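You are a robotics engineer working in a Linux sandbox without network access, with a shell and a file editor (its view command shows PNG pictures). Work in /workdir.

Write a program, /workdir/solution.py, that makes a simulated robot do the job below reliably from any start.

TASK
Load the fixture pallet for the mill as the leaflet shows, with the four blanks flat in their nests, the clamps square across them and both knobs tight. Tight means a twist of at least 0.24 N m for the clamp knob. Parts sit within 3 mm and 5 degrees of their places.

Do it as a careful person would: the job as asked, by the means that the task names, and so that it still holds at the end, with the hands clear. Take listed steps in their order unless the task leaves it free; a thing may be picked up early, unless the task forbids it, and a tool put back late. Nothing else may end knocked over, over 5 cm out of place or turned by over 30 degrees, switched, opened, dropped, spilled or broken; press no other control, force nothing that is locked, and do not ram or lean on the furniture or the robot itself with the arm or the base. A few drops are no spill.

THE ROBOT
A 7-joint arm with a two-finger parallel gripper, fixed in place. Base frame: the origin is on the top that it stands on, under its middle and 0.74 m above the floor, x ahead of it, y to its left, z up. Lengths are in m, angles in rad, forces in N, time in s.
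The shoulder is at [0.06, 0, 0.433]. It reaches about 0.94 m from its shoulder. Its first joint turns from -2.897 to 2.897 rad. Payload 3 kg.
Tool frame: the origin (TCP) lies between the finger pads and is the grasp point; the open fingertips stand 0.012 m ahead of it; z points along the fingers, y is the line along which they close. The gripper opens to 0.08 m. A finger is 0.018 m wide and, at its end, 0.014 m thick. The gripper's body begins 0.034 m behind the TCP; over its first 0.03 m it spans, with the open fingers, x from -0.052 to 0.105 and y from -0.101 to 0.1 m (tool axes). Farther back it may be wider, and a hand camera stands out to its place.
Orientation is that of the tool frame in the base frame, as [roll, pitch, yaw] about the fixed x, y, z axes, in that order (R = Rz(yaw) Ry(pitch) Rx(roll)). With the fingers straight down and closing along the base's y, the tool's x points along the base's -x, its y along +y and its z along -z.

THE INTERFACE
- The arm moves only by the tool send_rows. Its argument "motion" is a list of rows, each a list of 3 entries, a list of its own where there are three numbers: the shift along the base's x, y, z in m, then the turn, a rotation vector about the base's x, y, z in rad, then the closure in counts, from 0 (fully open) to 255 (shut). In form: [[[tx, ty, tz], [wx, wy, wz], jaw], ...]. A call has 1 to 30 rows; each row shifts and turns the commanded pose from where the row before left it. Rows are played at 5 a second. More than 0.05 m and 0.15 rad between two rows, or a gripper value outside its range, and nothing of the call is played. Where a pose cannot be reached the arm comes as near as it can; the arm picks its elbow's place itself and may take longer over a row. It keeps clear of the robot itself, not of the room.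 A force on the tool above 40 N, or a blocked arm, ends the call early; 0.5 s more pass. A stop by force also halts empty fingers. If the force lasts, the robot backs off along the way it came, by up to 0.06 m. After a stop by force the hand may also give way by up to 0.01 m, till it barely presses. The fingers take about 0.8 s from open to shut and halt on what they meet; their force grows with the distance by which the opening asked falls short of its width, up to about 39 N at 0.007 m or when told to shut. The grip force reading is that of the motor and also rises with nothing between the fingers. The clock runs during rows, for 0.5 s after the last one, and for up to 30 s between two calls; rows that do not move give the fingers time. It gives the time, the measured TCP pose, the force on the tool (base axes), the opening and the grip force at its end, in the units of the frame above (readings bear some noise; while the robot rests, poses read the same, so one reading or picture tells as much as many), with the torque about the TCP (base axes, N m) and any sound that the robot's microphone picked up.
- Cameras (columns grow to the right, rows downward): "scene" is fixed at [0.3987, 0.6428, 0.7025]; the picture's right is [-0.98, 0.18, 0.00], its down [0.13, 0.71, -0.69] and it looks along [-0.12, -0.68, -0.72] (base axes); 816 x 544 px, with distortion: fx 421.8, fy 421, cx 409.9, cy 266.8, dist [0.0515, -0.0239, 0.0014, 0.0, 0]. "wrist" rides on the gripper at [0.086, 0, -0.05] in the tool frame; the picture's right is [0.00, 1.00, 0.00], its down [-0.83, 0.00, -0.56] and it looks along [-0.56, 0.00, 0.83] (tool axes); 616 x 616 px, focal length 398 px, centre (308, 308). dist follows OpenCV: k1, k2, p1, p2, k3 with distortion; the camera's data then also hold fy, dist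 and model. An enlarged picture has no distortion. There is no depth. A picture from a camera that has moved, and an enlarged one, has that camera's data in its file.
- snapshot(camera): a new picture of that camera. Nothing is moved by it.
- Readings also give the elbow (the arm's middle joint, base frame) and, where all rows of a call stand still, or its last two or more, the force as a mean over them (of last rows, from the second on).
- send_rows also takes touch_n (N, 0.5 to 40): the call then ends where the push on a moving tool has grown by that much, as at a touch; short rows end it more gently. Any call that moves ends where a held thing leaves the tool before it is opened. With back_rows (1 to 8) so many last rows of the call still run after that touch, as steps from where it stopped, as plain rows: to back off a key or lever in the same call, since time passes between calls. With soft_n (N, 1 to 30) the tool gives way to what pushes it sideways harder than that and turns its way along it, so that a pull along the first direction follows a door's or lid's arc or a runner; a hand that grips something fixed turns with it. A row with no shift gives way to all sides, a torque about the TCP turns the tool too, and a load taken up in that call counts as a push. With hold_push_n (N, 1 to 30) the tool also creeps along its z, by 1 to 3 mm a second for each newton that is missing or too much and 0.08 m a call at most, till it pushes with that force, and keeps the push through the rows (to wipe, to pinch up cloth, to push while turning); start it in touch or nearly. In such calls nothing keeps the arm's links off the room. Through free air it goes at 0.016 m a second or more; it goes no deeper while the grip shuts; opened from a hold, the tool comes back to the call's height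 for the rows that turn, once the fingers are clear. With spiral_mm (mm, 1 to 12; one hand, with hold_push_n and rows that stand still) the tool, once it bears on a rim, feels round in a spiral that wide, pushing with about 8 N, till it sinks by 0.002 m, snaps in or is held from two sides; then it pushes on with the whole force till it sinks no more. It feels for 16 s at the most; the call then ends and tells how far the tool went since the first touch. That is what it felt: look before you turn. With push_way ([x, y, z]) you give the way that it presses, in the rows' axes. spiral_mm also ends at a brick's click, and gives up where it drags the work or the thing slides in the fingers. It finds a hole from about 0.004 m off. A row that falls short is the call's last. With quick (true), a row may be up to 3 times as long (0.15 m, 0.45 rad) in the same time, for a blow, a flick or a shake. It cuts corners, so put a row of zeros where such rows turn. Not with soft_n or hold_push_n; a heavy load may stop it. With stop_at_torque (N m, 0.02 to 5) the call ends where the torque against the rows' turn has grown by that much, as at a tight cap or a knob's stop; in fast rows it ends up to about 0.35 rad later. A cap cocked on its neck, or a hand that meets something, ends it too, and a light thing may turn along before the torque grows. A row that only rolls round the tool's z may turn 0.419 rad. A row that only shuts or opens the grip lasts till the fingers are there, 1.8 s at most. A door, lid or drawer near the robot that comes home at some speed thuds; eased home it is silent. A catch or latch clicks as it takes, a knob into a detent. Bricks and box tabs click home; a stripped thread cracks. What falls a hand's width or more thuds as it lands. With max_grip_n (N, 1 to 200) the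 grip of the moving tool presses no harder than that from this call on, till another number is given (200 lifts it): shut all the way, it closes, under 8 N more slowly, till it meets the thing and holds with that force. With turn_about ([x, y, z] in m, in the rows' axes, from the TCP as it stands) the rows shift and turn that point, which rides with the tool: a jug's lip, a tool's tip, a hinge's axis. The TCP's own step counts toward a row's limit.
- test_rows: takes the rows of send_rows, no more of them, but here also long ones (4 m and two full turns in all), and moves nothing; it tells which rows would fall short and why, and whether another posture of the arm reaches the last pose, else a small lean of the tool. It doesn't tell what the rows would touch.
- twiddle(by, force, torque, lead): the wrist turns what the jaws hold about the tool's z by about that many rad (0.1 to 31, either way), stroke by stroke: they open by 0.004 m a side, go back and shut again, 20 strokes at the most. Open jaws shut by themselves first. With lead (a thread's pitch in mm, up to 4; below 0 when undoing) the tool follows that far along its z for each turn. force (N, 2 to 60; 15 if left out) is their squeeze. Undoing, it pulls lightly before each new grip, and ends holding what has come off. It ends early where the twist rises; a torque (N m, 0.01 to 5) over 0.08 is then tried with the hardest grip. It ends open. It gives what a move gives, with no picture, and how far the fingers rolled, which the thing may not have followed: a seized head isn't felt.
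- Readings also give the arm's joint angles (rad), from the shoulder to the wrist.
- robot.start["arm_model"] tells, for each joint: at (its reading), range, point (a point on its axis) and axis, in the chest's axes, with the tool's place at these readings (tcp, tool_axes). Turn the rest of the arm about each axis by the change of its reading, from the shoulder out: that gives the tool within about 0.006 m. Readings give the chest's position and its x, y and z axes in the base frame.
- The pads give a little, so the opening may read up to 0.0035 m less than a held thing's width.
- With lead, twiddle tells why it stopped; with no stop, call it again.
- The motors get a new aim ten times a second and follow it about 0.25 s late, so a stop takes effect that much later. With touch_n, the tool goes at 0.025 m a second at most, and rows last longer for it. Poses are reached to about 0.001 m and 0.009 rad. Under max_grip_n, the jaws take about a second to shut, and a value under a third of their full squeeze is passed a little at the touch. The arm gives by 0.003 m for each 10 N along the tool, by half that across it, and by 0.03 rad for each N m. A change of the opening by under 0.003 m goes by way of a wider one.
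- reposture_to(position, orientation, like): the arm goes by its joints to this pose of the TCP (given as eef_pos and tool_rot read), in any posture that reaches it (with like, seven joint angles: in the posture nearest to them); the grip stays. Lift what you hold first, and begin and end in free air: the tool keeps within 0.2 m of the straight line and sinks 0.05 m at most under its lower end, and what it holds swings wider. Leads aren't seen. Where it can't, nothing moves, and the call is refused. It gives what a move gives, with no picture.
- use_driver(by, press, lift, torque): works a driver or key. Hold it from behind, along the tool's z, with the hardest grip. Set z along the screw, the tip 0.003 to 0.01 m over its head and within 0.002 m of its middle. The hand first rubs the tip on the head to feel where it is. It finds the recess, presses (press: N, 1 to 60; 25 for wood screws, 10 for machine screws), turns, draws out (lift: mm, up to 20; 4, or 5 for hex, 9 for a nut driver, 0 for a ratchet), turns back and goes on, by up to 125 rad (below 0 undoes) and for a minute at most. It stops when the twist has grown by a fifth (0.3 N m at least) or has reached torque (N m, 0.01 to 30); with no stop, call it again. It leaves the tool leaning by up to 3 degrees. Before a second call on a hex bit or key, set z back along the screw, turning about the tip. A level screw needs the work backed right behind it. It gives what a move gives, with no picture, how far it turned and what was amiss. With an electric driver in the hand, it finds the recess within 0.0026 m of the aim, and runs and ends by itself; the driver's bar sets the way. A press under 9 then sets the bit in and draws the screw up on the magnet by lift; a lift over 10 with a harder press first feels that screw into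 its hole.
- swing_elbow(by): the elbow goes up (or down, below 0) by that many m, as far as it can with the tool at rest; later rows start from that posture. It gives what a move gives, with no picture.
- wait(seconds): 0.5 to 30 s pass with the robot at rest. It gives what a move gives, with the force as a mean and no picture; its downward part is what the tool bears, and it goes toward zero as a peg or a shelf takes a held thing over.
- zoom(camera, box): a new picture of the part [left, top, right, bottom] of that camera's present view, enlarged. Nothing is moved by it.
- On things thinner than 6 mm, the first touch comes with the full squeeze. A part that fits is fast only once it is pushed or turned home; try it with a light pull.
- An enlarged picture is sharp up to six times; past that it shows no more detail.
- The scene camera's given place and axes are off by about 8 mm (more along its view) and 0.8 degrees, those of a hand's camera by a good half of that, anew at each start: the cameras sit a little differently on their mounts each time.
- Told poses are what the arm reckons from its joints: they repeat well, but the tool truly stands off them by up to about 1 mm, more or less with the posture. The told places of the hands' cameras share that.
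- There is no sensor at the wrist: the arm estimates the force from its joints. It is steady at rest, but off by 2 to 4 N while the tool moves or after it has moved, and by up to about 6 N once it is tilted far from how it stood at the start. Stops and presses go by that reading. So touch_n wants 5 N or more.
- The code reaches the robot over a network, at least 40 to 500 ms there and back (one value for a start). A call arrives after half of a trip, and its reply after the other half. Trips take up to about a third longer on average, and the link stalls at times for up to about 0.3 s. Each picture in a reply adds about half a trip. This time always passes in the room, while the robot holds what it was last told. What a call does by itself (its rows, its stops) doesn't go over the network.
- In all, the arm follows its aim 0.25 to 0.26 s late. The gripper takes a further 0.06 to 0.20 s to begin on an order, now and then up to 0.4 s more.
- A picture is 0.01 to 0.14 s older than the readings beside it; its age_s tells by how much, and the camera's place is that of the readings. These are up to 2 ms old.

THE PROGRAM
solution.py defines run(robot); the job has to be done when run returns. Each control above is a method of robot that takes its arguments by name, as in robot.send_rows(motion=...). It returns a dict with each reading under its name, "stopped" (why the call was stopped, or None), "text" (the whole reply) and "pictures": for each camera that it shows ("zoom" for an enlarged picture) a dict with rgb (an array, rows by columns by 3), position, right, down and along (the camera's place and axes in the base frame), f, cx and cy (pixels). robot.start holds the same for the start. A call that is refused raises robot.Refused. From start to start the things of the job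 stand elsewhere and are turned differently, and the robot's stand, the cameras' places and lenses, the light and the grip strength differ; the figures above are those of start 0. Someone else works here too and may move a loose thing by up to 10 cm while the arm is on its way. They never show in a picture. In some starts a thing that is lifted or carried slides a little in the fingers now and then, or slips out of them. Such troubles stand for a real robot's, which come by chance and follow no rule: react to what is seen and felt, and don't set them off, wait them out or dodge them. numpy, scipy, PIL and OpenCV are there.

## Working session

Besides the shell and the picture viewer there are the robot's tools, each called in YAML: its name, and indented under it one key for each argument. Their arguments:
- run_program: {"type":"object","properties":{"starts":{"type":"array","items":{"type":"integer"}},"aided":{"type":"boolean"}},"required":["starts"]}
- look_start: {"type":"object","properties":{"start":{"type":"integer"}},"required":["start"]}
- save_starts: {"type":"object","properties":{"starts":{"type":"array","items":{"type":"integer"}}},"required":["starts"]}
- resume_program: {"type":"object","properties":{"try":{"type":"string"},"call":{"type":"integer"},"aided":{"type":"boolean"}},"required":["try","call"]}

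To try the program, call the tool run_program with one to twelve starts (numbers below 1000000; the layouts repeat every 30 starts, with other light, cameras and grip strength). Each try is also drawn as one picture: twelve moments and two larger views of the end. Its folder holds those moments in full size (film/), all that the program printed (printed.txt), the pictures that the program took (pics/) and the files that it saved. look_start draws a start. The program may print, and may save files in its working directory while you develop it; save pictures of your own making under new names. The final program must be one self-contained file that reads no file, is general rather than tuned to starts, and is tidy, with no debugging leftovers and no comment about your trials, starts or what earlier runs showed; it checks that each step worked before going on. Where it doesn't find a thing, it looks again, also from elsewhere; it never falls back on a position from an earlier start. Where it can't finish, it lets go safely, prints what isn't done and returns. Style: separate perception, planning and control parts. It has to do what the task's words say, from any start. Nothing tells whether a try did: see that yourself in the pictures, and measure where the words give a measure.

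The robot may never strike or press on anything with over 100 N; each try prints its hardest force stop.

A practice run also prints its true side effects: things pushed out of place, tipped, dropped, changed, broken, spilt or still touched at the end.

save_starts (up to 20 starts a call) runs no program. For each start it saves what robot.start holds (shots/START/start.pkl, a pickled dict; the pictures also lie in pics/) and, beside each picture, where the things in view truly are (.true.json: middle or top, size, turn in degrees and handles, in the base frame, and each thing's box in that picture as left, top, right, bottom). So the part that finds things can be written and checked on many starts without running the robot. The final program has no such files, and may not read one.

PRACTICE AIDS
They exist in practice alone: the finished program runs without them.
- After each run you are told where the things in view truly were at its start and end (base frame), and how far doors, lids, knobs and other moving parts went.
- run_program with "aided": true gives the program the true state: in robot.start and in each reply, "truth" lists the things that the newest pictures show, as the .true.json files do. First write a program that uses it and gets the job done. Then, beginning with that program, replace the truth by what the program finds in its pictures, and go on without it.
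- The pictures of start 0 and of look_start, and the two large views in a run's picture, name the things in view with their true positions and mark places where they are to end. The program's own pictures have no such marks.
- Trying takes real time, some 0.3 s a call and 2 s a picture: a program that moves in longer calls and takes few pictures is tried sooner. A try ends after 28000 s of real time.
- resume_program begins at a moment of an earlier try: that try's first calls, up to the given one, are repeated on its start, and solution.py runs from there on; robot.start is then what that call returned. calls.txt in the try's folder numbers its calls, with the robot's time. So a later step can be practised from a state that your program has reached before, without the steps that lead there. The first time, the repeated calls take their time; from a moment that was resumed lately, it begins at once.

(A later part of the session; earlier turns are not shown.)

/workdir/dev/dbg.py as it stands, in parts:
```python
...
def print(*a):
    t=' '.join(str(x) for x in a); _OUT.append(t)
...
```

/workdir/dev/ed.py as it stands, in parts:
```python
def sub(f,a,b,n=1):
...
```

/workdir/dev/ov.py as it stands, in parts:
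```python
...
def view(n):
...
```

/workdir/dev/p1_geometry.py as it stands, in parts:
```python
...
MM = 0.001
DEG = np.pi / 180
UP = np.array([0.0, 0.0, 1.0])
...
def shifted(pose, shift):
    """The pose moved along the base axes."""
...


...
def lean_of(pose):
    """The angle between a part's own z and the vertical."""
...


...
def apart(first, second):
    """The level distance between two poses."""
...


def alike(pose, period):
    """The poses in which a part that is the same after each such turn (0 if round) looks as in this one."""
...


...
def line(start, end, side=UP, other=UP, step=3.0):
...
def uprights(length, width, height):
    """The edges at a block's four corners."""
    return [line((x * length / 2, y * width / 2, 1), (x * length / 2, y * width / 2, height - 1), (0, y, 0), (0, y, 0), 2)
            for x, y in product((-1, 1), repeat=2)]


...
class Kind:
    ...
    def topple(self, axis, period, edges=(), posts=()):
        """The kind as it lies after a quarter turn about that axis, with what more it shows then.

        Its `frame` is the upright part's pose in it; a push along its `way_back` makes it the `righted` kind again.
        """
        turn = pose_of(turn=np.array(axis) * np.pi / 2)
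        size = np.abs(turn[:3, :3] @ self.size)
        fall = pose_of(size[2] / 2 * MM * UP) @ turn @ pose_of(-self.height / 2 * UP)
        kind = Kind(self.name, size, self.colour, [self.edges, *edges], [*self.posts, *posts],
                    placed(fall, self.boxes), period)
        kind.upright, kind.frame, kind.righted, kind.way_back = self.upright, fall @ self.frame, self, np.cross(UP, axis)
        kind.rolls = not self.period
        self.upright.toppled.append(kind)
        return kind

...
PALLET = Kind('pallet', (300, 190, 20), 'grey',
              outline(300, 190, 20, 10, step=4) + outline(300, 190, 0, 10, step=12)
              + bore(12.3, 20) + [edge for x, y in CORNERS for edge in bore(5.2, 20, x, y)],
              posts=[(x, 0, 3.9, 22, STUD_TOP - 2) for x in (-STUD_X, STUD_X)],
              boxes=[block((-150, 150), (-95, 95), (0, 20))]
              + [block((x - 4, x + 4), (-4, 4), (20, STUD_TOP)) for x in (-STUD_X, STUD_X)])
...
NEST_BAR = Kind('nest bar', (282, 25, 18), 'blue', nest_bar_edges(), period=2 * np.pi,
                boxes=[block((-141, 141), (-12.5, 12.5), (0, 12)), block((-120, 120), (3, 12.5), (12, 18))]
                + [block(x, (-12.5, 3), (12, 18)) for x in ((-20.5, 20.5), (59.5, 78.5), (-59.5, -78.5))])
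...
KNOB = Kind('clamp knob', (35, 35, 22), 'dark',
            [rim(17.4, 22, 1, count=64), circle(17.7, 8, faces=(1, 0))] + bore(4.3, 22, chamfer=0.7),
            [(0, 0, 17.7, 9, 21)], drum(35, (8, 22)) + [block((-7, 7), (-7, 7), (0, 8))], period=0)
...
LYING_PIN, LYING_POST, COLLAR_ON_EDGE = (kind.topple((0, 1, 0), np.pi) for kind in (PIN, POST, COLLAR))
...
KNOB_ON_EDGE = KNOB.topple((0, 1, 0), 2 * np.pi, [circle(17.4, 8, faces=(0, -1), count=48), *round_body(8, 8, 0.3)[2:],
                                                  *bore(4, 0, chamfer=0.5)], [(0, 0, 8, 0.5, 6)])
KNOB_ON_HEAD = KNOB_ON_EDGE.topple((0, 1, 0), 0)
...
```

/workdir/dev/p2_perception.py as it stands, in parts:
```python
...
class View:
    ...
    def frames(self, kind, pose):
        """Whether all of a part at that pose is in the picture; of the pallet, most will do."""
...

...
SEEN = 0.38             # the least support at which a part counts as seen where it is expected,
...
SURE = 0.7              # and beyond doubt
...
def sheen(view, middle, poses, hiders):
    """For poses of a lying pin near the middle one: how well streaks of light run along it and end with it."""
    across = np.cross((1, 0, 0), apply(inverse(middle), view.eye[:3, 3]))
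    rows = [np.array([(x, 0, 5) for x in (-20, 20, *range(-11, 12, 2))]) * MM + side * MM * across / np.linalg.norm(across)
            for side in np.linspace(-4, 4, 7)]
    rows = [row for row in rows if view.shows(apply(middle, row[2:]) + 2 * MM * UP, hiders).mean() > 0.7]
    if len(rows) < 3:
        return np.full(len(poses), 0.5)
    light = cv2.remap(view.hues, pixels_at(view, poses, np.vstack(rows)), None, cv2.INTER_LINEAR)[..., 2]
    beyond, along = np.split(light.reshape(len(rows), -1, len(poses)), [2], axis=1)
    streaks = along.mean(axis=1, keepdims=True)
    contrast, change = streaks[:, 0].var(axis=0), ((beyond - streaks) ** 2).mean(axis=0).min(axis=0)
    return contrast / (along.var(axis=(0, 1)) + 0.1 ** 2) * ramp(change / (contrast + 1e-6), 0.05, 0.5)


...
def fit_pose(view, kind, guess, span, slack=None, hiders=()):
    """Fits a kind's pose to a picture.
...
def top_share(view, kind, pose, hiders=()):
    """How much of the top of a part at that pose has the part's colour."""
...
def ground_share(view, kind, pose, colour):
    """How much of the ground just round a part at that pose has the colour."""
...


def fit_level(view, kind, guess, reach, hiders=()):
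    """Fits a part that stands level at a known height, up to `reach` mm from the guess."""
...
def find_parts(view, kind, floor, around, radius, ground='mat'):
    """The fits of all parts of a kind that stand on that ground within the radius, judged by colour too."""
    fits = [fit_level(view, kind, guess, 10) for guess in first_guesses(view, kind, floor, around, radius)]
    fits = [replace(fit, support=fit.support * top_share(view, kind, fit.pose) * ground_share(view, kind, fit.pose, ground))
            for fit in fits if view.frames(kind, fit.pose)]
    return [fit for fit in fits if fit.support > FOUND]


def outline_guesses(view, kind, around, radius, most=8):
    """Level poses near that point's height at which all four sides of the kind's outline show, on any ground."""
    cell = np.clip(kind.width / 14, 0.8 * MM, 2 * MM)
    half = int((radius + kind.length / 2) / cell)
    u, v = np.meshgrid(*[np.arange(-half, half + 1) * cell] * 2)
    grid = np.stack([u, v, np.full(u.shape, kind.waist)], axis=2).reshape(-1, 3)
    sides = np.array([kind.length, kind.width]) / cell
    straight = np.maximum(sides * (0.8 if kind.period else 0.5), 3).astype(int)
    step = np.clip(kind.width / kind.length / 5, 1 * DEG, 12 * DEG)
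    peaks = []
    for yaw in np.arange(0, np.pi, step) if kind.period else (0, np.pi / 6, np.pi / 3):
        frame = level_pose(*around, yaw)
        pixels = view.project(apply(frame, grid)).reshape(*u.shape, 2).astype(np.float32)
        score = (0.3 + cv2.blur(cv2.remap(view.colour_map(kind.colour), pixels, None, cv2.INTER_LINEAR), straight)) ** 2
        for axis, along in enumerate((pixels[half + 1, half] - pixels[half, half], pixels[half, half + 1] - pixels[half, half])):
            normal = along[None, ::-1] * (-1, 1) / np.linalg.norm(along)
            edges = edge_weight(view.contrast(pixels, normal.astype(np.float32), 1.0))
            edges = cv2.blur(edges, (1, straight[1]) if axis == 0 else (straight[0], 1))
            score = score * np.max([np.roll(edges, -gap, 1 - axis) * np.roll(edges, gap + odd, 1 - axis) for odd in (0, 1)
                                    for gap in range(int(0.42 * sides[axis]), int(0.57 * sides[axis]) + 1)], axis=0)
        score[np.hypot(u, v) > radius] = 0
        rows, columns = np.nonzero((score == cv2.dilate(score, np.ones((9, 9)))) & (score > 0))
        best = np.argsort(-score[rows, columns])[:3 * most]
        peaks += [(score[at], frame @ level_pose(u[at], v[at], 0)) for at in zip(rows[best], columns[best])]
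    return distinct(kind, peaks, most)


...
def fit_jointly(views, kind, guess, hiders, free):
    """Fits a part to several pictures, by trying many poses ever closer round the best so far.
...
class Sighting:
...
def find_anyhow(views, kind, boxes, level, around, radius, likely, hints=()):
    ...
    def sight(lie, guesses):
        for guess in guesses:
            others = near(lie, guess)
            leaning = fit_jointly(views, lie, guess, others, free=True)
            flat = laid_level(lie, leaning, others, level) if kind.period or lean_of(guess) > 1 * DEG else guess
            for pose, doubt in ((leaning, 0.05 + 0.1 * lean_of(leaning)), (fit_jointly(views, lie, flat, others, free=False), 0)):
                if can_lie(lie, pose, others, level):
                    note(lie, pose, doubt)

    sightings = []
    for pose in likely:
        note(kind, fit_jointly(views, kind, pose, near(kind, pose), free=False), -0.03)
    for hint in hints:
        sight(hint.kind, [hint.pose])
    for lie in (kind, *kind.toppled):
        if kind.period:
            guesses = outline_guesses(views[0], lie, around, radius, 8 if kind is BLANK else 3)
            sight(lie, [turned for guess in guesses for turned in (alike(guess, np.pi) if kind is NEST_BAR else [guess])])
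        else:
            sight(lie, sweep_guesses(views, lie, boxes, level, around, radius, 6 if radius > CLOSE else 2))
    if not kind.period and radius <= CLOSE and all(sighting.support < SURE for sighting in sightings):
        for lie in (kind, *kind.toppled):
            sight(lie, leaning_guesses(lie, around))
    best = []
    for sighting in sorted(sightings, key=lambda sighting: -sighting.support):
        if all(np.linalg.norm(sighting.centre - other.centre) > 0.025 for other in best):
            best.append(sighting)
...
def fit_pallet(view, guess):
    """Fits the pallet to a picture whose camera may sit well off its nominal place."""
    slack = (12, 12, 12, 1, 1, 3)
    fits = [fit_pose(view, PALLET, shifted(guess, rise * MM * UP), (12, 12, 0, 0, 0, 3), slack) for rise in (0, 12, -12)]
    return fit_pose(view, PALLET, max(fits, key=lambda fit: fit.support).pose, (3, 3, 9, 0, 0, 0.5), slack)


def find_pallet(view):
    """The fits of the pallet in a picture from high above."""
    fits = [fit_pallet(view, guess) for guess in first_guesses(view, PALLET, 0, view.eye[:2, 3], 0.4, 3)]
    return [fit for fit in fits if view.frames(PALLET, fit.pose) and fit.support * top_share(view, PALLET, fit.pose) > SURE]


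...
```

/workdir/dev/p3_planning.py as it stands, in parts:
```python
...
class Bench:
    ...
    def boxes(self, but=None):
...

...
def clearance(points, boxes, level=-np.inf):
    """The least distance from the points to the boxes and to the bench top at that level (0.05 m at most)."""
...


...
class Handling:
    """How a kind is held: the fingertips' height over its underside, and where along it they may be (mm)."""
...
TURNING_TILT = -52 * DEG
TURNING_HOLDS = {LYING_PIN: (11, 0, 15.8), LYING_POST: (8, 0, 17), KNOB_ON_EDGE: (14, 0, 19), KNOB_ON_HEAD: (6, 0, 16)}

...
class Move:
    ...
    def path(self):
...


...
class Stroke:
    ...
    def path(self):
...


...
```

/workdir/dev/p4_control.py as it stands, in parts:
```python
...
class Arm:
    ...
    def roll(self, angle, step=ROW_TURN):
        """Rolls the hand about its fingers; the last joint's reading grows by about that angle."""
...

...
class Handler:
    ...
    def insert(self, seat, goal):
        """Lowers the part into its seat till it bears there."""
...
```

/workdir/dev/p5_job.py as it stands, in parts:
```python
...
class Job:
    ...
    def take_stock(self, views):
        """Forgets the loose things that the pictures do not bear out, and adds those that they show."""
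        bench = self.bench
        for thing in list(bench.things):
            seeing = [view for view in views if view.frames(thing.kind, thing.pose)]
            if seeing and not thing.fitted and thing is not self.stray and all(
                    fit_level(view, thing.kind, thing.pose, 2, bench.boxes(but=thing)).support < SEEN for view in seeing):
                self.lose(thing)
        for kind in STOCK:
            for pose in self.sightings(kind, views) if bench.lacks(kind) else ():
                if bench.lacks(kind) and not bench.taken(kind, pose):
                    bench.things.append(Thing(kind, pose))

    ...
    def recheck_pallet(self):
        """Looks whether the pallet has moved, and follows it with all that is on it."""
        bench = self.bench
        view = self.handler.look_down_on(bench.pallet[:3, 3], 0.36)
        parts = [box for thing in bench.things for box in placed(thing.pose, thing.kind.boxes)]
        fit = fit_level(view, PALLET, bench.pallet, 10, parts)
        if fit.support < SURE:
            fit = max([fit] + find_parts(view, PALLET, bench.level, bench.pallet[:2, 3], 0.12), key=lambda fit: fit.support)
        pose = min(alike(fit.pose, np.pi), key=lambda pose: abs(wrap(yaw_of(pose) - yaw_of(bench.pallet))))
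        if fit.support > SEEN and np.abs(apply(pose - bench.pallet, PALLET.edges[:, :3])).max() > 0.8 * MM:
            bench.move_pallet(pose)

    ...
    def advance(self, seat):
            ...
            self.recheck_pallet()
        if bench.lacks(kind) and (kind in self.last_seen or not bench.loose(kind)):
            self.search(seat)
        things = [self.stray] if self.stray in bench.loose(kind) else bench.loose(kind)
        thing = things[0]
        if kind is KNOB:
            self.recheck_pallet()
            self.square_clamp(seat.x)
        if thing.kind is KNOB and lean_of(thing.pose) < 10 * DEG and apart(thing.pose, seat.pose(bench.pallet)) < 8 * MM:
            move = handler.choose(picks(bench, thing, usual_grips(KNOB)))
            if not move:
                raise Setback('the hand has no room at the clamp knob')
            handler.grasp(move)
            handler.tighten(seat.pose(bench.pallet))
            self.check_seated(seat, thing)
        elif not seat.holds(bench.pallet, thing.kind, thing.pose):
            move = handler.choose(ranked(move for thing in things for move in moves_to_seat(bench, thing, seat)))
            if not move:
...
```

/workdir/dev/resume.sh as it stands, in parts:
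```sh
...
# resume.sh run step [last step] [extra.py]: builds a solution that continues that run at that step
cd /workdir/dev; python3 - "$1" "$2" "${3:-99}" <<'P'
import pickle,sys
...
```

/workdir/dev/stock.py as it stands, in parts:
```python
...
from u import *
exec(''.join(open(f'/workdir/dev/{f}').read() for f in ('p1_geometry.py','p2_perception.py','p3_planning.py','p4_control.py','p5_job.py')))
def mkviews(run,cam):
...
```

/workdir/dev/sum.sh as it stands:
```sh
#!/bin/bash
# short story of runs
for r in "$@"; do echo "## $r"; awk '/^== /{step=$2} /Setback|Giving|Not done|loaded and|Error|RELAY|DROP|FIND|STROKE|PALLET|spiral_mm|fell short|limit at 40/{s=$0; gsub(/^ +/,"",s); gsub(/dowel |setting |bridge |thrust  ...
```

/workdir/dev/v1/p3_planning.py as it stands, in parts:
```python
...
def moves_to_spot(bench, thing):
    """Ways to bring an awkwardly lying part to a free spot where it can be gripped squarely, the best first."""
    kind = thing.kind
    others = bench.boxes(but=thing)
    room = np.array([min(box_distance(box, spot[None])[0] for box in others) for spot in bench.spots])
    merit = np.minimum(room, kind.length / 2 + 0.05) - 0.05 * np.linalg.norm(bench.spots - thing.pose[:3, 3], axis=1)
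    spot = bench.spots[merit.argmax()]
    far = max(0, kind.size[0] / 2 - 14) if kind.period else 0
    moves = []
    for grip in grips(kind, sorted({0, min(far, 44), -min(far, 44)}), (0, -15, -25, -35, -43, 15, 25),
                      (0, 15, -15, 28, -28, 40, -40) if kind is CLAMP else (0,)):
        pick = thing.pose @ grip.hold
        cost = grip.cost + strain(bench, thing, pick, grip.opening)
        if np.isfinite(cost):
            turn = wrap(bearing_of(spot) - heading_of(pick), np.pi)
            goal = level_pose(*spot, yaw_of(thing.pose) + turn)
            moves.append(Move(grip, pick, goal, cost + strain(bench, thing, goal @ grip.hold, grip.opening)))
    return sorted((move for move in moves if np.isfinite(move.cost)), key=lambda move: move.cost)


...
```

```bash
cd /workdir/dev; mkdir -p v6; cp p*.py v6/; cat > /tmp/e.py <<'EOF'
import sys; sys.path.insert(0,'/workdir/dev')
from ed import *
g,p,pl,c,j='p1_geometry.py','p2_perception.py','p3_planning.py','p4_control.py','p5_job.py'
sub(g,"""    return [line((x * length / 2, y * width / 2, 1), (x * length / 2, y * width / 2, height - 1), (0, y, 0), (0, y, 0), 2)
            for x, y in product((-1, 1), repeat=2)]""","""    return [line((x, y, 1), (x, y, height - 1), (0, np.sign(y), 0), (0, np.sign(y), 0), 2)
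            for x, y in product((-length / 2, length / 2), (-width / 2, width / 2))]""")
sub(g,"""        kind.upright, kind.frame, kind.righted, kind.way_back = self.upright, fall @ self.frame, self, np.cross(UP, axis)
        kind.rolls = not self.period
""","""        kind.upright, kind.frame, kind.rolls = self.upright, fall @ self.frame, not self.period
        kind.righted, kind.way_back = self, np.cross(UP, axis)
""")
sub(p,"""    rows = [np.array([(x, 0, 5) for x in (-20, 20, *range(-11, 12, 2))]) * MM + side * MM * across / np.linalg.norm(across)
            for side in np.linspace(-4, 4, 7)]
""","""    axis = np.array([(x, 0, 5) for x in (-20, 20, *range(-11, 12, 2))]) * MM
    rows = [axis + side * MM * across / np.linalg.norm(across) for side in np.linspace(-4, 4, 7)]
""")
sub(p,"""    fits = [replace(fit, support=fit.support * top_share(view, kind, fit.pose) * ground_share(view, kind, fit.pose, ground))
            for fit in fits if view.frames(kind, fit.pose)]
""","""    fits = [fit for fit in fits if view.frames(kind, fit.pose)]
    for fit in fits:
        fit.support *= top_share(view, kind, fit.pose) * ground_share(view, kind, fit.pose, ground)
""")
sub(p,"""        for axis, along in enumerate((pixels[half + 1, half] - pixels[half, half], pixels[half, half + 1] - pixels[half, half])):
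""","""        for axis, along in enumerate(pixels[(half + 1, half), (half, half + 1)] - pixels[half, half]):
""")
sub(p,"""            score = score * np.max([np.roll(edges, -gap, 1 - axis) * np.roll(edges, gap + odd, 1 - axis) for odd in (0, 1)
                                    for gap in range(int(0.42 * sides[axis]), int(0.57 * sides[axis]) + 1)], axis=0)
""","""            gaps = range(int(0.42 * sides[axis]), int(0.57 * sides[axis]) + 1)
            score = score * np.max([np.roll(edges, -gap, 1 - axis) * np.roll(edges, gap + odd, 1 - axis)
                                    for odd, gap in product((0, 1), gaps)], axis=0)
""")
sub(p,"""            for pose, doubt in ((leaning, 0.05 + 0.1 * lean_of(leaning)), (fit_jointly(views, lie, flat, others, free=False), 0)):
""","""            flat = fit_jointly(views, lie, flat, others, free=False)
            for pose, doubt in ((leaning, 0.05 + 0.1 * lean_of(leaning)), (flat, 0)):
""")
sub(p,"""            sight(lie, [turned for guess in guesses for turned in (alike(guess, np.pi) if kind is NEST_BAR else [guess])])
""","""            sight(lie, [turned for guess in guesses for turned in alike(guess, 2 * np.pi ** 2 / kind.period)])
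""") if False else None
sub(p,"""            sight(lie, [turned for guess in guesses for turned in (alike(guess, np.pi) if kind is NEST_BAR else [guess])])
""","""            if kind is NEST_BAR:
                guesses = [turned for guess in guesses for turned in alike(guess, np.pi)]
            sight(lie, guesses)
""")
sub(p,"""    fits = [fit_pose(view, PALLET, shifted(guess, rise * MM * UP), (12, 12, 0, 0, 0, 3), slack) for rise in (0, 12, -12)]
""","""    fits = [fit_pose(view, PALLET, shifted(guess, rise * MM * UP), (12, 12, 0, 0, 0, 3), slack)
            for rise in (0, 12, -12)]
""")
sub(p,"""    return [fit for fit in fits if view.frames(PALLET, fit.pose) and fit.support * top_share(view, PALLET, fit.pose) > SURE]
""","""    return [fit for fit in fits
            if view.frames(PALLET, fit.pose) and fit.support * top_share(view, PALLET, fit.pose) > SURE]
""")
sub(pl,"""TURNING_HOLDS = {LYING_PIN: (11, 0, 15.8), LYING_POST: (8, 0, 17), KNOB_ON_EDGE: (14, 0, 19), KNOB_ON_HEAD: (6, 0, 16)}""","""TURNING_HOLDS = {LYING_PIN: (11, 0, 15.8), LYING_POST: (8, 0, 17), KNOB_ON_EDGE: (14, 0, 19), KNOB_ON_HEAD: (6, 0, 16)}""")
sub(c,"""\"\"\"Opens the fingers round the knob and centres them on it by sight, since the pallet may creep as it is turned.\"\"\"""","""\"\"\"Opens the fingers and centres them on the knob by sight, since the pallet may creep as it is turned.\"\"\"""")
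sub(j,"""            if seeing and not thing.fitted and thing is not self.stray and all(
                    fit_level(view, thing.kind, thing.pose, 2, bench.boxes(but=thing)).support < SEEN for view in seeing):
""","""            others = bench.boxes(but=thing)
            if seeing and not thing.fitted and thing is not self.stray and all(
                    fit_level(view, thing.kind, thing.pose, 2, others).support < SEEN for view in seeing):
""")
sub(j,"""\"\"\"The part for the seat that the pictures show out of place round the spot, borne out from close by; or None.\"\"\"""","""\"\"\"The seat's part as the pictures show it out of place round the spot, borne out from close by; or None.\"\"\"""")
sub(j,"""            fit = max([fit] + find_parts(view, PALLET, bench.level, bench.pallet[:2, 3], 0.12), key=lambda fit: fit.support)
""","""            fit = max([fit] + find_parts(view, PALLET, bench.level, bench.pallet[:2, 3], 0.12),
                      key=lambda fit: fit.support)
""")
sub(j,"""        if thing.kind is KNOB and lean_of(thing.pose) < 10 * DEG and apart(thing.pose, seat.pose(bench.pallet)) < 8 * MM:
""","""        over_seat = lean_of(thing.pose) < 10 * DEG and apart(thing.pose, seat.pose(bench.pallet)) < 8 * MM
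        if thing.kind is KNOB and over_seat:
""")
EOF
python3 /tmp/e.py; awk 'length>120{print FILENAME":"FNR": "$0}' p*.py
```

```text
p3_planning.py:188: HANDLING.update({lie: Handling(max(1.3, lie.size[2] / 2 - 9), 5, pace=0.4) for kind in HANDLING for lie in kind.toppled})
p3_planning.py:372:         if min(clearance(body + way * kind.height * fraction, bench.boxes(but=thing)) for fraction in (0.5, 1, 1.3)) > 0:
```

```bash
cd /workdir/dev; cat > /tmp/e.py <<'EOF'
import sys; sys.path.insert(0,'/workdir/dev')
from ed import *
pl='p3_planning.py'
sub(pl,"""HANDLING.update({lie: Handling(max(1.3, lie.size[2] / 2 - 9), 5, pace=0.4) for kind in HANDLING for lie in kind.toppled})""","""HANDLING.update({lie: Handling(max(1.3, lie.size[2] / 2 - 9), 5, pace=0.4)
                 for kind in HANDLING for lie in kind.toppled})""")
sub(pl,"""        if min(clearance(body + way * kind.height * fraction, bench.boxes(but=thing)) for fraction in (0.5, 1, 1.3)) > 0:""","""        if all(clearance(body + way * kind.height * reach, bench.boxes(but=thing)) > 0 for reach in (0.5, 1, 1.3)):""")
EOF
python3 /tmp/e.py; ./build.sh dbg.py; python3 - <<'EOF'
import sys,importlib.util
sys.dont_write_bytecode=True
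import numpy as np
def load(name,files):
    src=''.join(open(f).read() for f in files); import types; m=types.ModuleType(name); sys.modules[name]=m; exec(compile(src,name,'exec'),m.__dict__); return m
fs=['p1_geometry.py','p2_perception.py','p3_planning.py','p4_control.py','p5_job.py']
a=load('a',['v6/'+f for f in fs]); b=load('b',fs)
print(np.abs(a.NEST_BAR.edges-b.NEST_BAR.edges).max())
px=np.random.rand(9,9,2); h=4
print(px[(h+1,h),(h,h+1)]-px[h,h]-np.array([px[h+1,h]-px[h,h],px[h,h+1]-px[h,h]]))
EOF
python3 -m pyflakes p*.py 2>/dev/null | head -1
```

```text
0.0
[[0. 0.]
 [0. 0.]]
```

run_program:
  starts: [40,41,42,43,44,45]

```text
start 40: the program ran to its end; ended at 1294 s after 492 calls; force stops 1, the hardest at 40 N; side effects: none; picture: runs/041_start40/film.png
truly, at the start (base frame, m): nest bar middle [0.382, 0.037, 0.009], turned -43.0 degrees; nest bar middle [0.431, -0.104, 0.009], turned 140.0 degrees; bar blank middle [0.65, 0.456, 0.018], turned -132.0 degrees; bar blank middle [0.697, 0.413, 0.018], turned -132.0 degrees; bar blank middle [0.745, 0.371, 0.018], turned -132.0 degrees; bar blank middle [0.793, 0.328, 0.018], turned -132.0 degrees; dowel pin middle [0.543, 0.376, 0.019], turned -120.0 degrees; dowel pin middle [0.523, 0.341, 0.019], turned -120.0 degrees; dowel pin middle [0.503, 0.306, 0.019], turned -120.0 degrees; dowel pin middle [0.483, 0.272, 0.019], turned -120.0 degrees; setting post middle [0.438, 0.196, 0.019], turned -128.0 degrees; bridge clamp middle [0.191, 0.099, 0.007], turned -116.0 degrees; thrust collar middle [0.38, 0.202, 0.005], turned -131.0 degrees; bridge clamp middle [0.294, 0.016, 0.007], turned -137.0 degrees; thrust collar middle [0.354, 0.153, 0.005], turned -141.0 degrees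; clamp knob middle [0.27, -0.097, 0.011], turned -130.0 degrees
truly, at the end (base frame, m): nest bar middle [0.521, 0.187, 0.029], turned 45.0 degrees; nest bar middle [0.623, 0.082, 0.029], turned -135.0 degrees; bar blank middle [0.502, 0.066, 0.038], turned 134.0 degrees; bar blank middle [0.543, 0.107, 0.038], turned 134.0 degrees; bar blank middle [0.6, 0.163, 0.038], turned 134.0 degrees; bar blank middle [0.642, 0.203, 0.038], turned 134.0 degrees; dowel pin middle [0.53, -0.009, 0.02], turned -169.0 degrees; dowel pin middle [0.715, 0.174, 0.02], turned -146.0 degrees; dowel pin middle [0.429, 0.095, 0.02], turned -124.0 degrees; dowel pin middle [0.614, 0.278, 0.02], turned -124.0 degrees; setting post middle [0.572, 0.135, 0.031], turned -143.0 degrees; bridge clamp middle [0.523, 0.086, 0.051], turned -135.0 degrees; bridge clamp middle [0.621, 0.183, 0.051], turned -135.0 degrees; thrust collar middle [0.622, 0.183, 0.063], turned -164.0 degrees; clamp knob middle [0.523, 0.086, 0.079], turned -48.0 degrees; clamp knob middle [0.621, 0.183, 0.079], turned -72.0 degrees
The pallet is loaded and both knobs are tight.

start 41: the program ran to its end; ended at 1171 s after 420 calls; force stops 0; side effects: none; picture: runs/041_start41/film.png
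truly, at the start (base frame, m): nest bar middle [0.426, -0.014, 0.009], turned -44.0 degrees; nest bar middle [0.373, -0.049, 0.009], turned 133.0 degrees; bar blank middle [0.686, 0.442, 0.018], turned -140.0 degrees; bar blank middle [0.727, 0.393, 0.018], turned -140.0 degrees; bar blank middle [0.768, 0.344, 0.018], turned -140.0 degrees; bar blank middle [0.809, 0.296, 0.018], turned -140.0 degrees; dowel pin middle [0.567, 0.351, 0.019], turned -138.0 degrees; dowel pin middle [0.538, 0.324, 0.019], turned -138.0 degrees; dowel pin middle [0.508, 0.297, 0.019], turned -138.0 degrees; dowel pin middle [0.479, 0.27, 0.019], turned -138.0 degrees; setting post middle [0.428, 0.225, 0.019], turned -142.0 degrees; bridge clamp middle [0.242, 0.088, 0.007], turned -141.0 degrees; thrust collar middle [0.379, 0.243, 0.005], turned -168.0 degrees; bridge clamp middle [0.278, -0.073, 0.007], turned -115.0 degrees; thrust collar middle [0.333, 0.173, 0.005], turned -167.0 degrees; clamp knob middle [0.317, -0.132, 0.011], turned -119.0 degrees
truly, at the end (base frame, m): nest bar middle [0.521, 0.187, 0.029], turned 44.0 degrees; nest bar middle [0.623, 0.083, 0.029], turned -136.0 degrees; bar blank middle [0.502, 0.066, 0.038], turned 135.0 degrees; bar blank middle [0.544, 0.107, 0.038], turned 135.0 degrees; bar blank middle [0.6, 0.163, 0.038], turned 135.0 degrees; bar blank middle [0.642, 0.204, 0.038], turned 134.0 degrees; dowel pin middle [0.614, 0.277, 0.02], turned -147.0 degrees; dowel pin middle [0.53, -0.009, 0.02], turned 165.0 degrees; dowel pin middle [0.716, 0.174, 0.02], turned -150.0 degrees; dowel pin middle [0.428, 0.095, 0.02], turned -149.0 degrees; setting post middle [0.572, 0.135, 0.031], turned -157.0 degrees; bridge clamp middle [0.523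, 0.087, 0.051], turned -135.0 degrees; thrust collar middle [0.523, 0.086, 0.063], turned 162.0 degrees; bridge clamp middle [0.622, 0.183, 0.051], turned -136.0 degrees; thrust collar middle [0.622, 0.183, 0.063], turned 178.0 degrees; clamp knob middle [0.523, 0.086, 0.079], turned -47.0 degrees
The pallet is loaded and both knobs are tight.

start 42: the program ran to its end; ended at 1290 s after 468 calls; force stops 0; side effects: none; picture: runs/041_start42/film.png
truly, at the start (base frame, m): nest bar middle [0.431, -0.004, 0.009], turned -45.0 degrees; nest bar middle [0.394, -0.052, 0.009], turned 131.0 degrees; bar blank middle [0.644, 0.44, 0.018], turned -130.0 degrees; bar blank middle [0.693, 0.399, 0.018], turned -130.0 degrees; bar blank middle [0.742, 0.357, 0.018], turned -130.0 degrees; bar blank middle [0.79, 0.316, 0.018], turned -130.0 degrees; dowel pin middle [0.57, 0.325, 0.019], turned -133.0 degrees; dowel pin middle [0.543, 0.296, 0.019], turned -133.0 degrees; dowel pin middle [0.516, 0.266, 0.019], turned -133.0 degrees; dowel pin middle [0.489, 0.237, 0.019], turned -133.0 degrees; setting post middle [0.404, 0.239, 0.019], turned -135.0 degrees; bridge clamp middle [0.242, 0.162, 0.007], turned -140.0 degrees; thrust collar middle [0.374, 0.199, 0.005], turned -117.0 degrees; bridge clamp middle [0.223, 0.002, 0.007], turned -115.0 degrees; thrust collar middle [0.412, 0.172, 0.005], turned -98.0 degrees; clamp knob middle [0.245, -0.073, 0.011], turned -169.0 degrees
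truly, at the end (base frame, m): nest bar middle [0.521, 0.186, 0.029], turned 45.0 degrees; nest bar middle [0.624, 0.083, 0.029], turned -135.0 degrees; bar blank middle [0.503, 0.066, 0.038], turned 135.0 degrees; bar blank middle [0.544, 0.107, 0.038], turned 135.0 degrees; bar blank middle [0.6, 0.162, 0.038], turned 135.0 degrees; bar blank middle [0.642, 0.204, 0.038], turned 135.0 degrees; dowel pin middle [0.613, 0.278, 0.02], turned -135.0 degrees; dowel pin middle [0.429, 0.094, 0.02], turned -150.0 degrees; dowel pin middle [0.716, 0.175, 0.02], turned -153.0 degrees; dowel pin middle [0.532, -0.009, 0.02], turned 168.0 degrees; setting post middle [0.573, 0.135, 0.031], turned -150.0 degrees; bridge clamp middle [0.622, 0.183, 0.051], turned 45.0 degrees; thrust collar middle [0.622, 0.183, 0.063], turned -102.0 degrees; bridge clamp middle [0.524, 0.086, 0.051], turned -135.0 degrees; thrust collar middle [0.524, 0.085, 0.063], turned -83.0 degrees; clamp knob middle [0.524, 0.086, 0.079], turned -103.0 degrees
The pallet is loaded and both knobs are tight.

start 43: the program ran to its end; ended at 1044 s after 422 calls; force stops 0; side effects: none; picture: runs/041_start43/film.png
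truly, at the start (base frame, m): nest bar middle [0.446, -0.024, 0.009], turned -43.0 degrees; nest bar middle [0.357, -0.043, 0.009], turned 135.0 degrees; bar blank middle [0.721, 0.374, 0.018], turned -134.0 degrees; bar blank middle [0.767, 0.33, 0.018], turned -134.0 degrees; bar blank middle [0.813, 0.286, 0.018], turned -134.0 degrees; bar blank middle [0.859, 0.242, 0.018], turned -134.0 degrees; dowel pin middle [0.589, 0.354, 0.019], turned -168.0 degrees; dowel pin middle [0.55, 0.345, 0.019], turned -168.0 degrees; dowel pin middle [0.51, 0.337, 0.019], turned -168.0 degrees; dowel pin middle [0.471, 0.328, 0.019], turned -168.0 degrees; setting post middle [0.405, 0.234, 0.019], turned -139.0 degrees; bridge clamp middle [0.191, 0.019, 0.007], turned -152.0 degrees; thrust collar middle [0.395, 0.181, 0.005], turned -127.0 degrees; bridge clamp middle [0.262, -0.085, 0.007], turned -137.0 degrees; thrust collar middle [0.329, 0.187, 0.005], turned -155.0 degrees; clamp knob middle [0.315, -0.135, 0.011], turned -174.0 degrees
truly, at the end (base frame, m): nest bar middle [0.521, 0.186, 0.029], turned 45.0 degrees; nest bar middle [0.624, 0.083, 0.029], turned -135.0 degrees; bar blank middle [0.502, 0.065, 0.038], turned 135.0 degrees; bar blank middle [0.543, 0.106, 0.038], turned 135.0 degrees; bar blank middle [0.6, 0.163, 0.038], turned 135.0 degrees; bar blank middle [0.642, 0.203, 0.038], turned 135.0 degrees; dowel pin middle [0.531, -0.009, 0.02], turned 139.0 degrees; dowel pin middle [0.716, 0.174, 0.02], turned 165.0 degrees; dowel pin middle [0.429, 0.094, 0.02], turned 169.0 degrees; dowel pin middle [0.613, 0.277, 0.02], turned -179.0 degrees; setting post middle [0.572, 0.134, 0.031], turned -154.0 degrees; bridge clamp middle [0.523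, 0.085, 0.051], turned -135.0 degrees; thrust collar middle [0.524, 0.086, 0.063], turned -128.0 degrees; bridge clamp middle [0.621, 0.183, 0.051], turned -135.0 degrees; thrust collar middle [0.622, 0.183, 0.063], turned -169.0 degrees; clamp knob middle [0.523, 0.085, 0.079], turned -99.0 degrees
The pallet is loaded and both knobs are tight.

start 44: the program ran to its end; ended at 1086 s after 500 calls; force stops 0; side effects: none; picture: runs/041_start44/film.png
truly, at the start (base frame, m): nest bar middle [0.398, -0.001, 0.009], turned -47.0 degrees; nest bar middle [0.381, -0.057, 0.009], turned 132.0 degrees; bar blank middle [0.739, 0.439, 0.018], turned -147.0 degrees; bar blank middle [0.774, 0.385, 0.018], turned -147.0 degrees; bar blank middle [0.809, 0.331, 0.018], turned -147.0 degrees; bar blank middle [0.844, 0.278, 0.018], turned -147.0 degrees; dowel pin middle [0.519, 0.354, 0.019], turned -137.0 degrees; dowel pin middle [0.489, 0.327, 0.019], turned -137.0 degrees; dowel pin middle [0.46, 0.3, 0.019], turned -137.0 degrees; dowel pin middle [0.43, 0.273, 0.019], turned -137.0 degrees; setting post middle [0.51, 0.272, 0.019], turned -106.0 degrees; bridge clamp middle [0.189, -0.021, 0.007], turned -172.0 degrees; thrust collar middle [0.366, 0.211, 0.005], turned -149.0 degrees; bridge clamp middle [0.278, -0.096, 0.007], turned -135.0 degrees; thrust collar middle [0.448, 0.184, 0.005], turned -138.0 degrees; clamp knob middle [0.341, -0.112, 0.011], turned -114.0 degrees
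truly, at the end (base frame, m): nest bar middle [0.52, 0.186, 0.029], turned 45.0 degrees; nest bar middle [0.623, 0.083, 0.029], turned -135.0 degrees; bar blank middle [0.502, 0.066, 0.038], turned 135.0 degrees; bar blank middle [0.543, 0.107, 0.038], turned 135.0 degrees; bar blank middle [0.599, 0.162, 0.038], turned 135.0 degrees; bar blank middle [0.641, 0.203, 0.038], turned 135.0 degrees; dowel pin middle [0.612, 0.277, 0.02], turned -149.0 degrees; dowel pin middle [0.428, 0.094, 0.02], turned -167.0 degrees; dowel pin middle [0.715, 0.175, 0.02], turned -165.0 degrees; dowel pin middle [0.531, -0.009, 0.02], turned 166.0 degrees; setting post middle [0.572, 0.134, 0.031], turned -121.0 degrees; bridge clamp middle [0.523, 0.086, 0.051], turned -135.0 degrees; thrust collar middle [0.621, 0.183, 0.063], turned -165.0 degrees; bridge clamp middle [0.621, 0.183, 0.051], turned -135.0 degrees; thrust collar middle [0.523, 0.086, 0.063], turned -93.0 degrees; clamp knob middle [0.523, 0.086, 0.079], turned -45.0 degrees
The pallet is loaded and both knobs are tight.

start 45: the program ran to its end; ended at 1123 s after 477 calls; force stops 0; side effects: none; picture: runs/041_start45/film.png
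truly, at the start (base frame, m): nest bar middle [0.424, -0.015, 0.009], turned -47.0 degrees; nest bar middle [0.351, -0.027, 0.009], turned 136.0 degrees; bar blank middle [0.726, 0.463, 0.018], turned -151.0 degrees; bar blank middle [0.757, 0.407, 0.018], turned -151.0 degrees; bar blank middle [0.788, 0.352, 0.018], turned -151.0 degrees; bar blank middle [0.819, 0.296, 0.018], turned -151.0 degrees; dowel pin middle [0.563, 0.337, 0.019], turned -149.0 degrees; dowel pin middle [0.528, 0.316, 0.019], turned -149.0 degrees; dowel pin middle [0.494, 0.296, 0.019], turned -149.0 degrees; dowel pin middle [0.459, 0.275, 0.019], turned -149.0 degrees; setting post middle [0.396, 0.228, 0.019], turned -165.0 degrees; bridge clamp middle [0.191, -0.001, 0.007], turned -127.0 degrees; thrust collar middle [0.393, 0.164, 0.005], turned -129.0 degrees; bridge clamp middle [0.22, -0.059, 0.007], turned -128.0 degrees; thrust collar middle [0.354, 0.137, 0.005], turned -143.0 degrees; clamp knob middle [0.289, -0.075, 0.011], turned -142.0 degrees
truly, at the end (base frame, m): nest bar middle [0.52, 0.185, 0.029], turned 45.0 degrees; nest bar middle [0.623, 0.083, 0.029], turned -135.0 degrees; bar blank middle [0.6, 0.162, 0.038], turned 135.0 degrees; bar blank middle [0.502, 0.065, 0.038], turned 135.0 degrees; bar blank middle [0.543, 0.106, 0.038], turned 135.0 degrees; bar blank middle [0.641, 0.203, 0.038], turned 135.0 degrees; dowel pin middle [0.613, 0.277, 0.02], turned -149.0 degrees; dowel pin middle [0.429, 0.094, 0.02], turned -165.0 degrees; dowel pin middle [0.715, 0.174, 0.02], turned -165.0 degrees; dowel pin middle [0.531, -0.009, 0.02], turned 149.0 degrees; setting post middle [0.572, 0.134, 0.031], turned -180.0 degrees; bridge clamp middle [0.621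, 0.183, 0.051], turned -135.0 degrees; thrust collar middle [0.524, 0.085, 0.063], turned -129.0 degrees; bridge clamp middle [0.523, 0.085, 0.051], turned -135.0 degrees; thrust collar middle [0.621, 0.183, 0.063], turned -143.0 degrees; clamp knob middle [0.523, 0.085, 0.079], turned -93.0 degrees
The pallet is loaded and both knobs are tight.
```

```bash
cd /workdir; dev/sum.sh runs/041_* | grep -v FIND | cut -c1-170; grep -c leant runs/041_*/dbg.txt; grep -h "limit at 40\|above 40\|force on" runs/041_start40/dbg.txt | head -5 | cut -c1-400
```

```text
## runs/041_start40
[0] PALLET moved to (572.6 135.0 0.2; 45.0 lean 0.0)
[0] Setback: the pin is not seen in its place.
[8] [232] t499 send_rows {'hold_push_n': 12, 'spiral_mm': 3, 'push_way': [0, 0, -1]} [519.3 133.   45.3] w38.0 ['the tool went since t
[12] STROKE clamp (191.8 98.8 0.2; 63.6 lean 0.0) shift [51.96 30.    0.  ] press 0.003
[12] [302] t635 send_rows {'touch_n': 18} [214.  112.4  29.1] w0.0 ['stopped in row 9: the force on the tool passed its limit at 40 N (
[12] STROKE clamp (203.5 104.8 -0.8; 63.2 lean 2.5) shift [51.96 30.    0.  ] press 0.003
[12] pick (238.5 124.6 0.2; 63.3 lean 0.0) clamp turn 25 tilt 28 open 34 RELAY
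[16] PALLET moved to (573.8 134.5 0.2; 45.0 lean 0.0)
[16] The pallet is loaded and both knobs are tight.
## runs/041_start41
[12] pick (241.2 88.6 0.4; 39.0 lean 0.0) clamp turn 13 tilt 15 open 34 RELAY
[16] PALLET moved to (573.1 134.6 0.4; 44.7 lean 0.0)
[16] The pallet is loaded and both knobs are tight.
## runs/041_start42
[12] STROKE clamp (223.5 1.9 0.3; 65.6 lean 0.0) shift [51.96 30.    0.  ] press 0.003
[12] pick (261.3 26.8 -0.6; 66.0 lean 3.5) clamp turn 62 tilt 17 open 34 RELAY
[15] PALLET moved to (572.3 135.8 0.3; 45.1 lean 0.0)
[16] pick (246.1 -72.3 0.3; -30.0 lean 0.0) nob turn -9 tilt 15 open 45 RELAY
[16] The pallet is loaded and both knobs are tight.
## runs/041_start43
[12] pick (190.4 19.0 0.7; 28.0 lean 0.0) clamp turn 18 tilt 40 open 34 RELAY
[16] The pallet is loaded and both knobs are tight.
## runs/041_start44
[12] pick (189.5 -20.1 -0.2; 8.3 lean 0.0) clamp turn 14 tilt 28 open 34 RELAY
[16] PALLET moved to (573.2 135.2 -0.2; 45.0 lean 0.0)
[16] The pallet is loaded and both knobs are tight.
## runs/041_start45
[11] STROKE clamp (191.0 -0.7 0.2; 53.1 lean 0.0) shift [30.   51.96  0.  ] press 0.003
[11] STROKE clamp (211.6 38.6 0.2; 53.8 lean 0.0) shift [51.96 30.    0.  ] press 0.003
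[11] pick (252.8 62.8 0.2; 53.9 lean 0.0) clamp turn 36 tilt 15 open 34 RELAY
[12] pick (219.8 -59.7 0.2; 51.7 lean 0.0) clamp turn 63 tilt 28 open 34 RELAY
[16] The pallet is loaded and both knobs are tight.
runs/041_start40/dbg.txt:0
runs/041_start41/dbg.txt:0
runs/041_start42/dbg.txt:0
runs/041_start43/dbg.txt:1
runs/041_start44/dbg.txt:0
runs/041_start45/dbg.txt:0
      [302] t635 send_rows {'touch_n': 18} [214.  112.4  29.1] F [-0.2, 0.5, 0.9] M [-0.08, 0.01, 0.2] w0.0 ['stopped in row 9: the force on the tool passed its limit at 40 N (the readings are from after the stop); the commanded pose is now the measured one']
```

View /workdir/runs/041_start40/film.png

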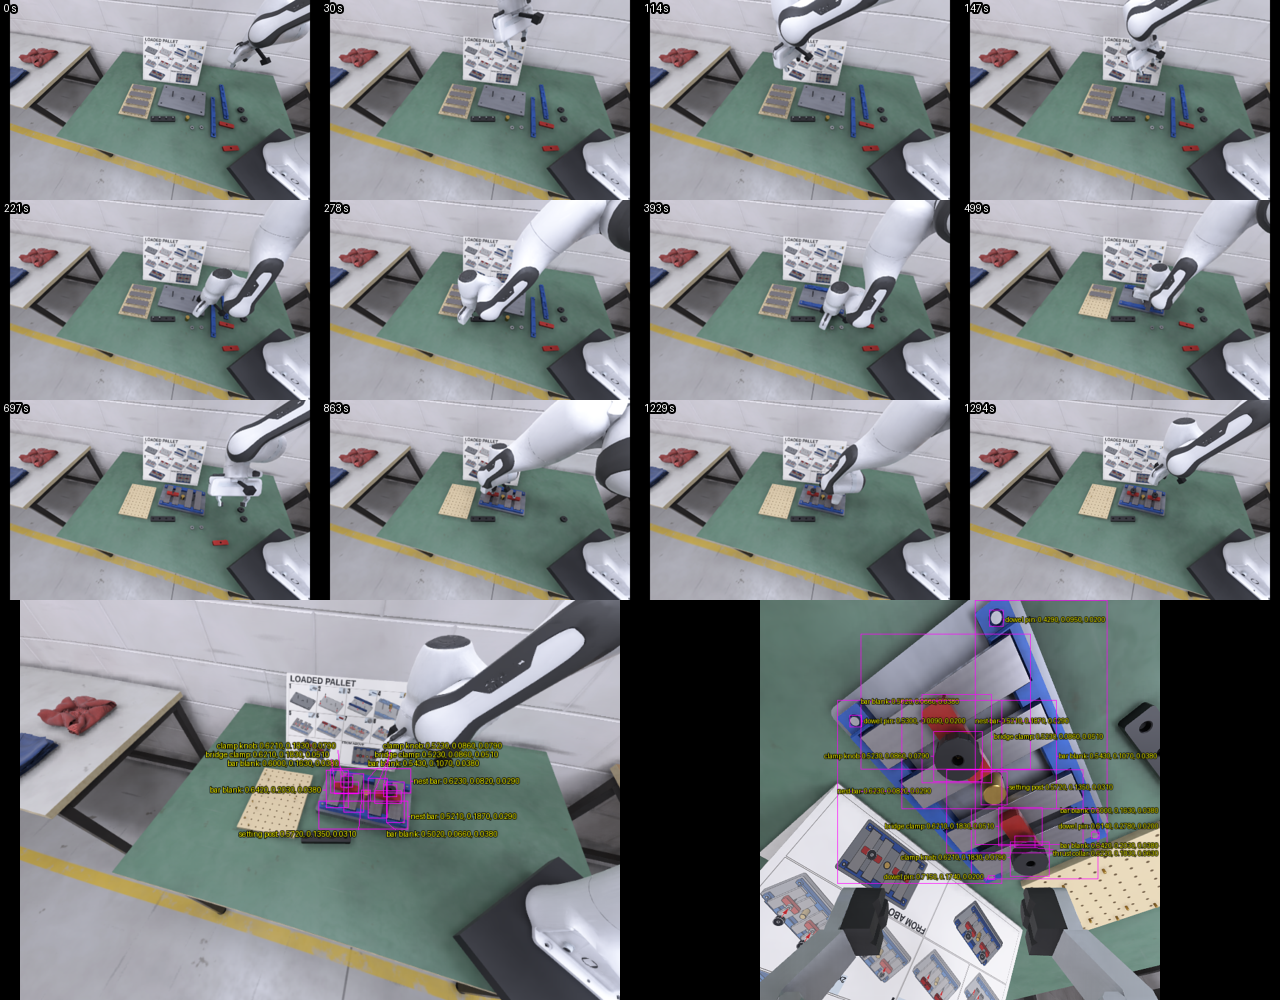

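```bash
cd /workdir; grep -B8 -A6 leant runs/041_start43/dbg.txt | cut -c1-420; echo; grep -B6 -A10 "limit at 40" runs/041_start40/dbg.txt | cut -c1-330; cat dev/calls.py
```

```text
== 12 bridge clamp -69.0 0 call 263 cpu 93
      [267] test: row 5 (row 5: the arm would meet the robot's body; short by 0.008 m and 0.0 rad; another p
      [268] test: row 6 (row 6: the arm would meet the robot's body; short by 0.006 m and 0.0 rad; another p
      [269] test: row 5 (row 5: the arm would meet the robot's body; short by 0.006 m and 0.0 rad; another p
  pick (190.4 19.0 0.7; 28.0 lean 0.0) hold [15.5   0.   16.98] bridge clamp turn 18 tilt 40 open 34 cost 4.9 RELAY
    fit #60 bridge clamp d [0.51 0.07 0.  ] [0.   0.   0.01] s0.96 n156
    fit #61 bridge clamp d [ 0.   -0.12  0.  ] [0.   0.   0.01] s0.98 n128
    held w23.6 load [ 0.43 -0.05 23.47] q [ 1.22  0.62 -0.59  2.78  0.65  0.68 -0.58]
      [282] t504 send_rows {'touch_n': 7} [ 363.5 -288.6   18.5] F [-0.7, -0.3, 2.3] M [0.11, -0.1, 0.08] w23.6 ['the forearm leant on something, up to 4 N', 'stopped in row 16: touch']
    set down (351.9 -277.2 0.7; -45.0 lean 0.0)
      [286] t514 reposture_to {'position': [0.4470349147763486, 0.1010147253823154, 0.3], 'like': [np.float64(0.2553011546120421), 0, 0, 2.4, 0, 0.7, 0], 'orientation': [3.1415926535897927, 4.440892098500626e-16, -2.886291498977751]} [446.7 101.6 300. ] F [0.2, 0.0, 0.4] M [0.03, -0.07, -0.24] w33.6 []
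  pick (351.9 -277.2 0.7; -45.0 lean 0.0) hold [ 0.  0. 14.] bridge clamp turn -1 tilt 0 open 34 cost 0.6 put turn 35
    fit #62 bridge clamp d [0.51 0.33 0.  ] [0.   0.   0.01] s0.96 n166
    fit #63 bridge clamp d [ 0.03 -0.05  0.  ] [ 0.   -0.    0.23] s0.87 n136
    held w23.8 load [ 0.28 -0.11 14.12] q [-0.7   0.66  0.03  2.53  0.43 -0.05 -0.32]

      [292] t614 send_rows {'touch_n': 10} [621.1 184.2  58.4] F [1.5, 0.5, 2.2] M [-0.09, 0.24, 0.03] w23.8 ['stopped in row 4: touch']
    left -0.1 [ 0.43  0.05 -0.12]
    fit #67 bridge clamp d [ 0.03 -0.26 -0.  ] [0.   0.   0.35] s0.98 n136
== 12 bridge clamp -69.0 0 call 295 cpu 112
  STROKE bridge clamp (191.8 98.8 0.2; 63.6 lean 0.0) tool [188.75  99.2   28.9 ] [-0.42  0.06 -0.91] shift [51.96 30.    0.  ] press 0.003 cost 2.7
      [300] t631 send_rows {'touch_n': 6} [188.9  99.2  29.1] F [1.4, -0.2, 1.7] M [0.11, 0.2, 0.22] w0.0 ['stopped in row 9: touch']
      [302] t635 send_rows {'touch_n': 18} [214.  112.4  29.1] F [-0.2, 0.5, 0.9] M [-0.08, 0.01, 0.2] w0.0 ['stopped in row 9: the force on the tool passed its limit at 40 N (the readings are from after the stop); the commanded pose is now the measured one']
  FIND 2 v3 at (244,129) r160 4s: clamp(204,105,6 l2)0.90 clamp(188,73,7 l0)0.23 clamp(208,112,31 l19)0.12
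stock #70 rack(513,324) knob(323,-134) knob(272,-96) collar(355,154) collar(381,203) tray(721,393) clamp(204,105)
  STROKE bridge clamp (203.5 104.8 -0.8; 63.2 lean 2.5) tool [200.97 105.71  27.87] [-0.42  0.06 -0.91] shift [51.96 30.    0.  ] press 0.003 cost 1.7
      [319] t669 send_rows {'touch_n': 6} [201.6 104.6  28.7] F [2.0, 0.1, 0.8] M [-0.03, 0.11, 0.19] w0.0 ['stopped in row 8: touch']
  FIND 3 v3 at (256,135) r160 4s: clamp(238,125,7 l0)0.97 clamp(254,156,7 l0)0.27 clamp(222,93,7 l0)0.21
stock #73 rack(513,324) knob(323,-134) knob(272,-96) collar(355,154) collar(381,203) tray(721,393) clamp(238,125)
  pick (238.5 124.6 0.2; 63.3 lean 0.0) hold [31.    0.   16.82] bridge clamp turn 25 tilt 28 open 34 cost 4.5 RELAY
    fit #75 bridge clamp d [0.35 0.02 0.  ] [-0.    0.    0.17] s0.98 n156
    fit #76 bridge clamp d [-0.29 -0.79 -0.  ] [-0.    0.   -0.28] s0.88 n148
    held w23.8 load [19.72 -0.48 29.72] q [ 1.42  0.54 -0.47  2.72  0.37  0.46 -0.53]
import pickle,sys,numpy as np
np.set_printoptions(precision=2,suppress=True,linewidth=220)
L=pickle.load(open(f'/workdir/runs/{sys.argv[1]}/log.pkl','rb'))
for f in L[int(sys.argv[2]):int(sys.argv[3])+1]:
    if 'eef_pos' in f: print(f['n'],f['tag'],'t%.0f'%f['t'],np.round(np.array(f['eef_pos'])*1000,1),np.round(np.degrees(f['tool_rot'])),'w%.1f'%(f['grip_width']*1000),'F',f['ft_force'],'q',np.array(f['joint angles']),len(f['kw'].get('motion',[])),(f.get('stopped') or '')[:70])
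    else: print(f['n'],f['tag'],str(f.get('would fall short') or '')[:150])
```

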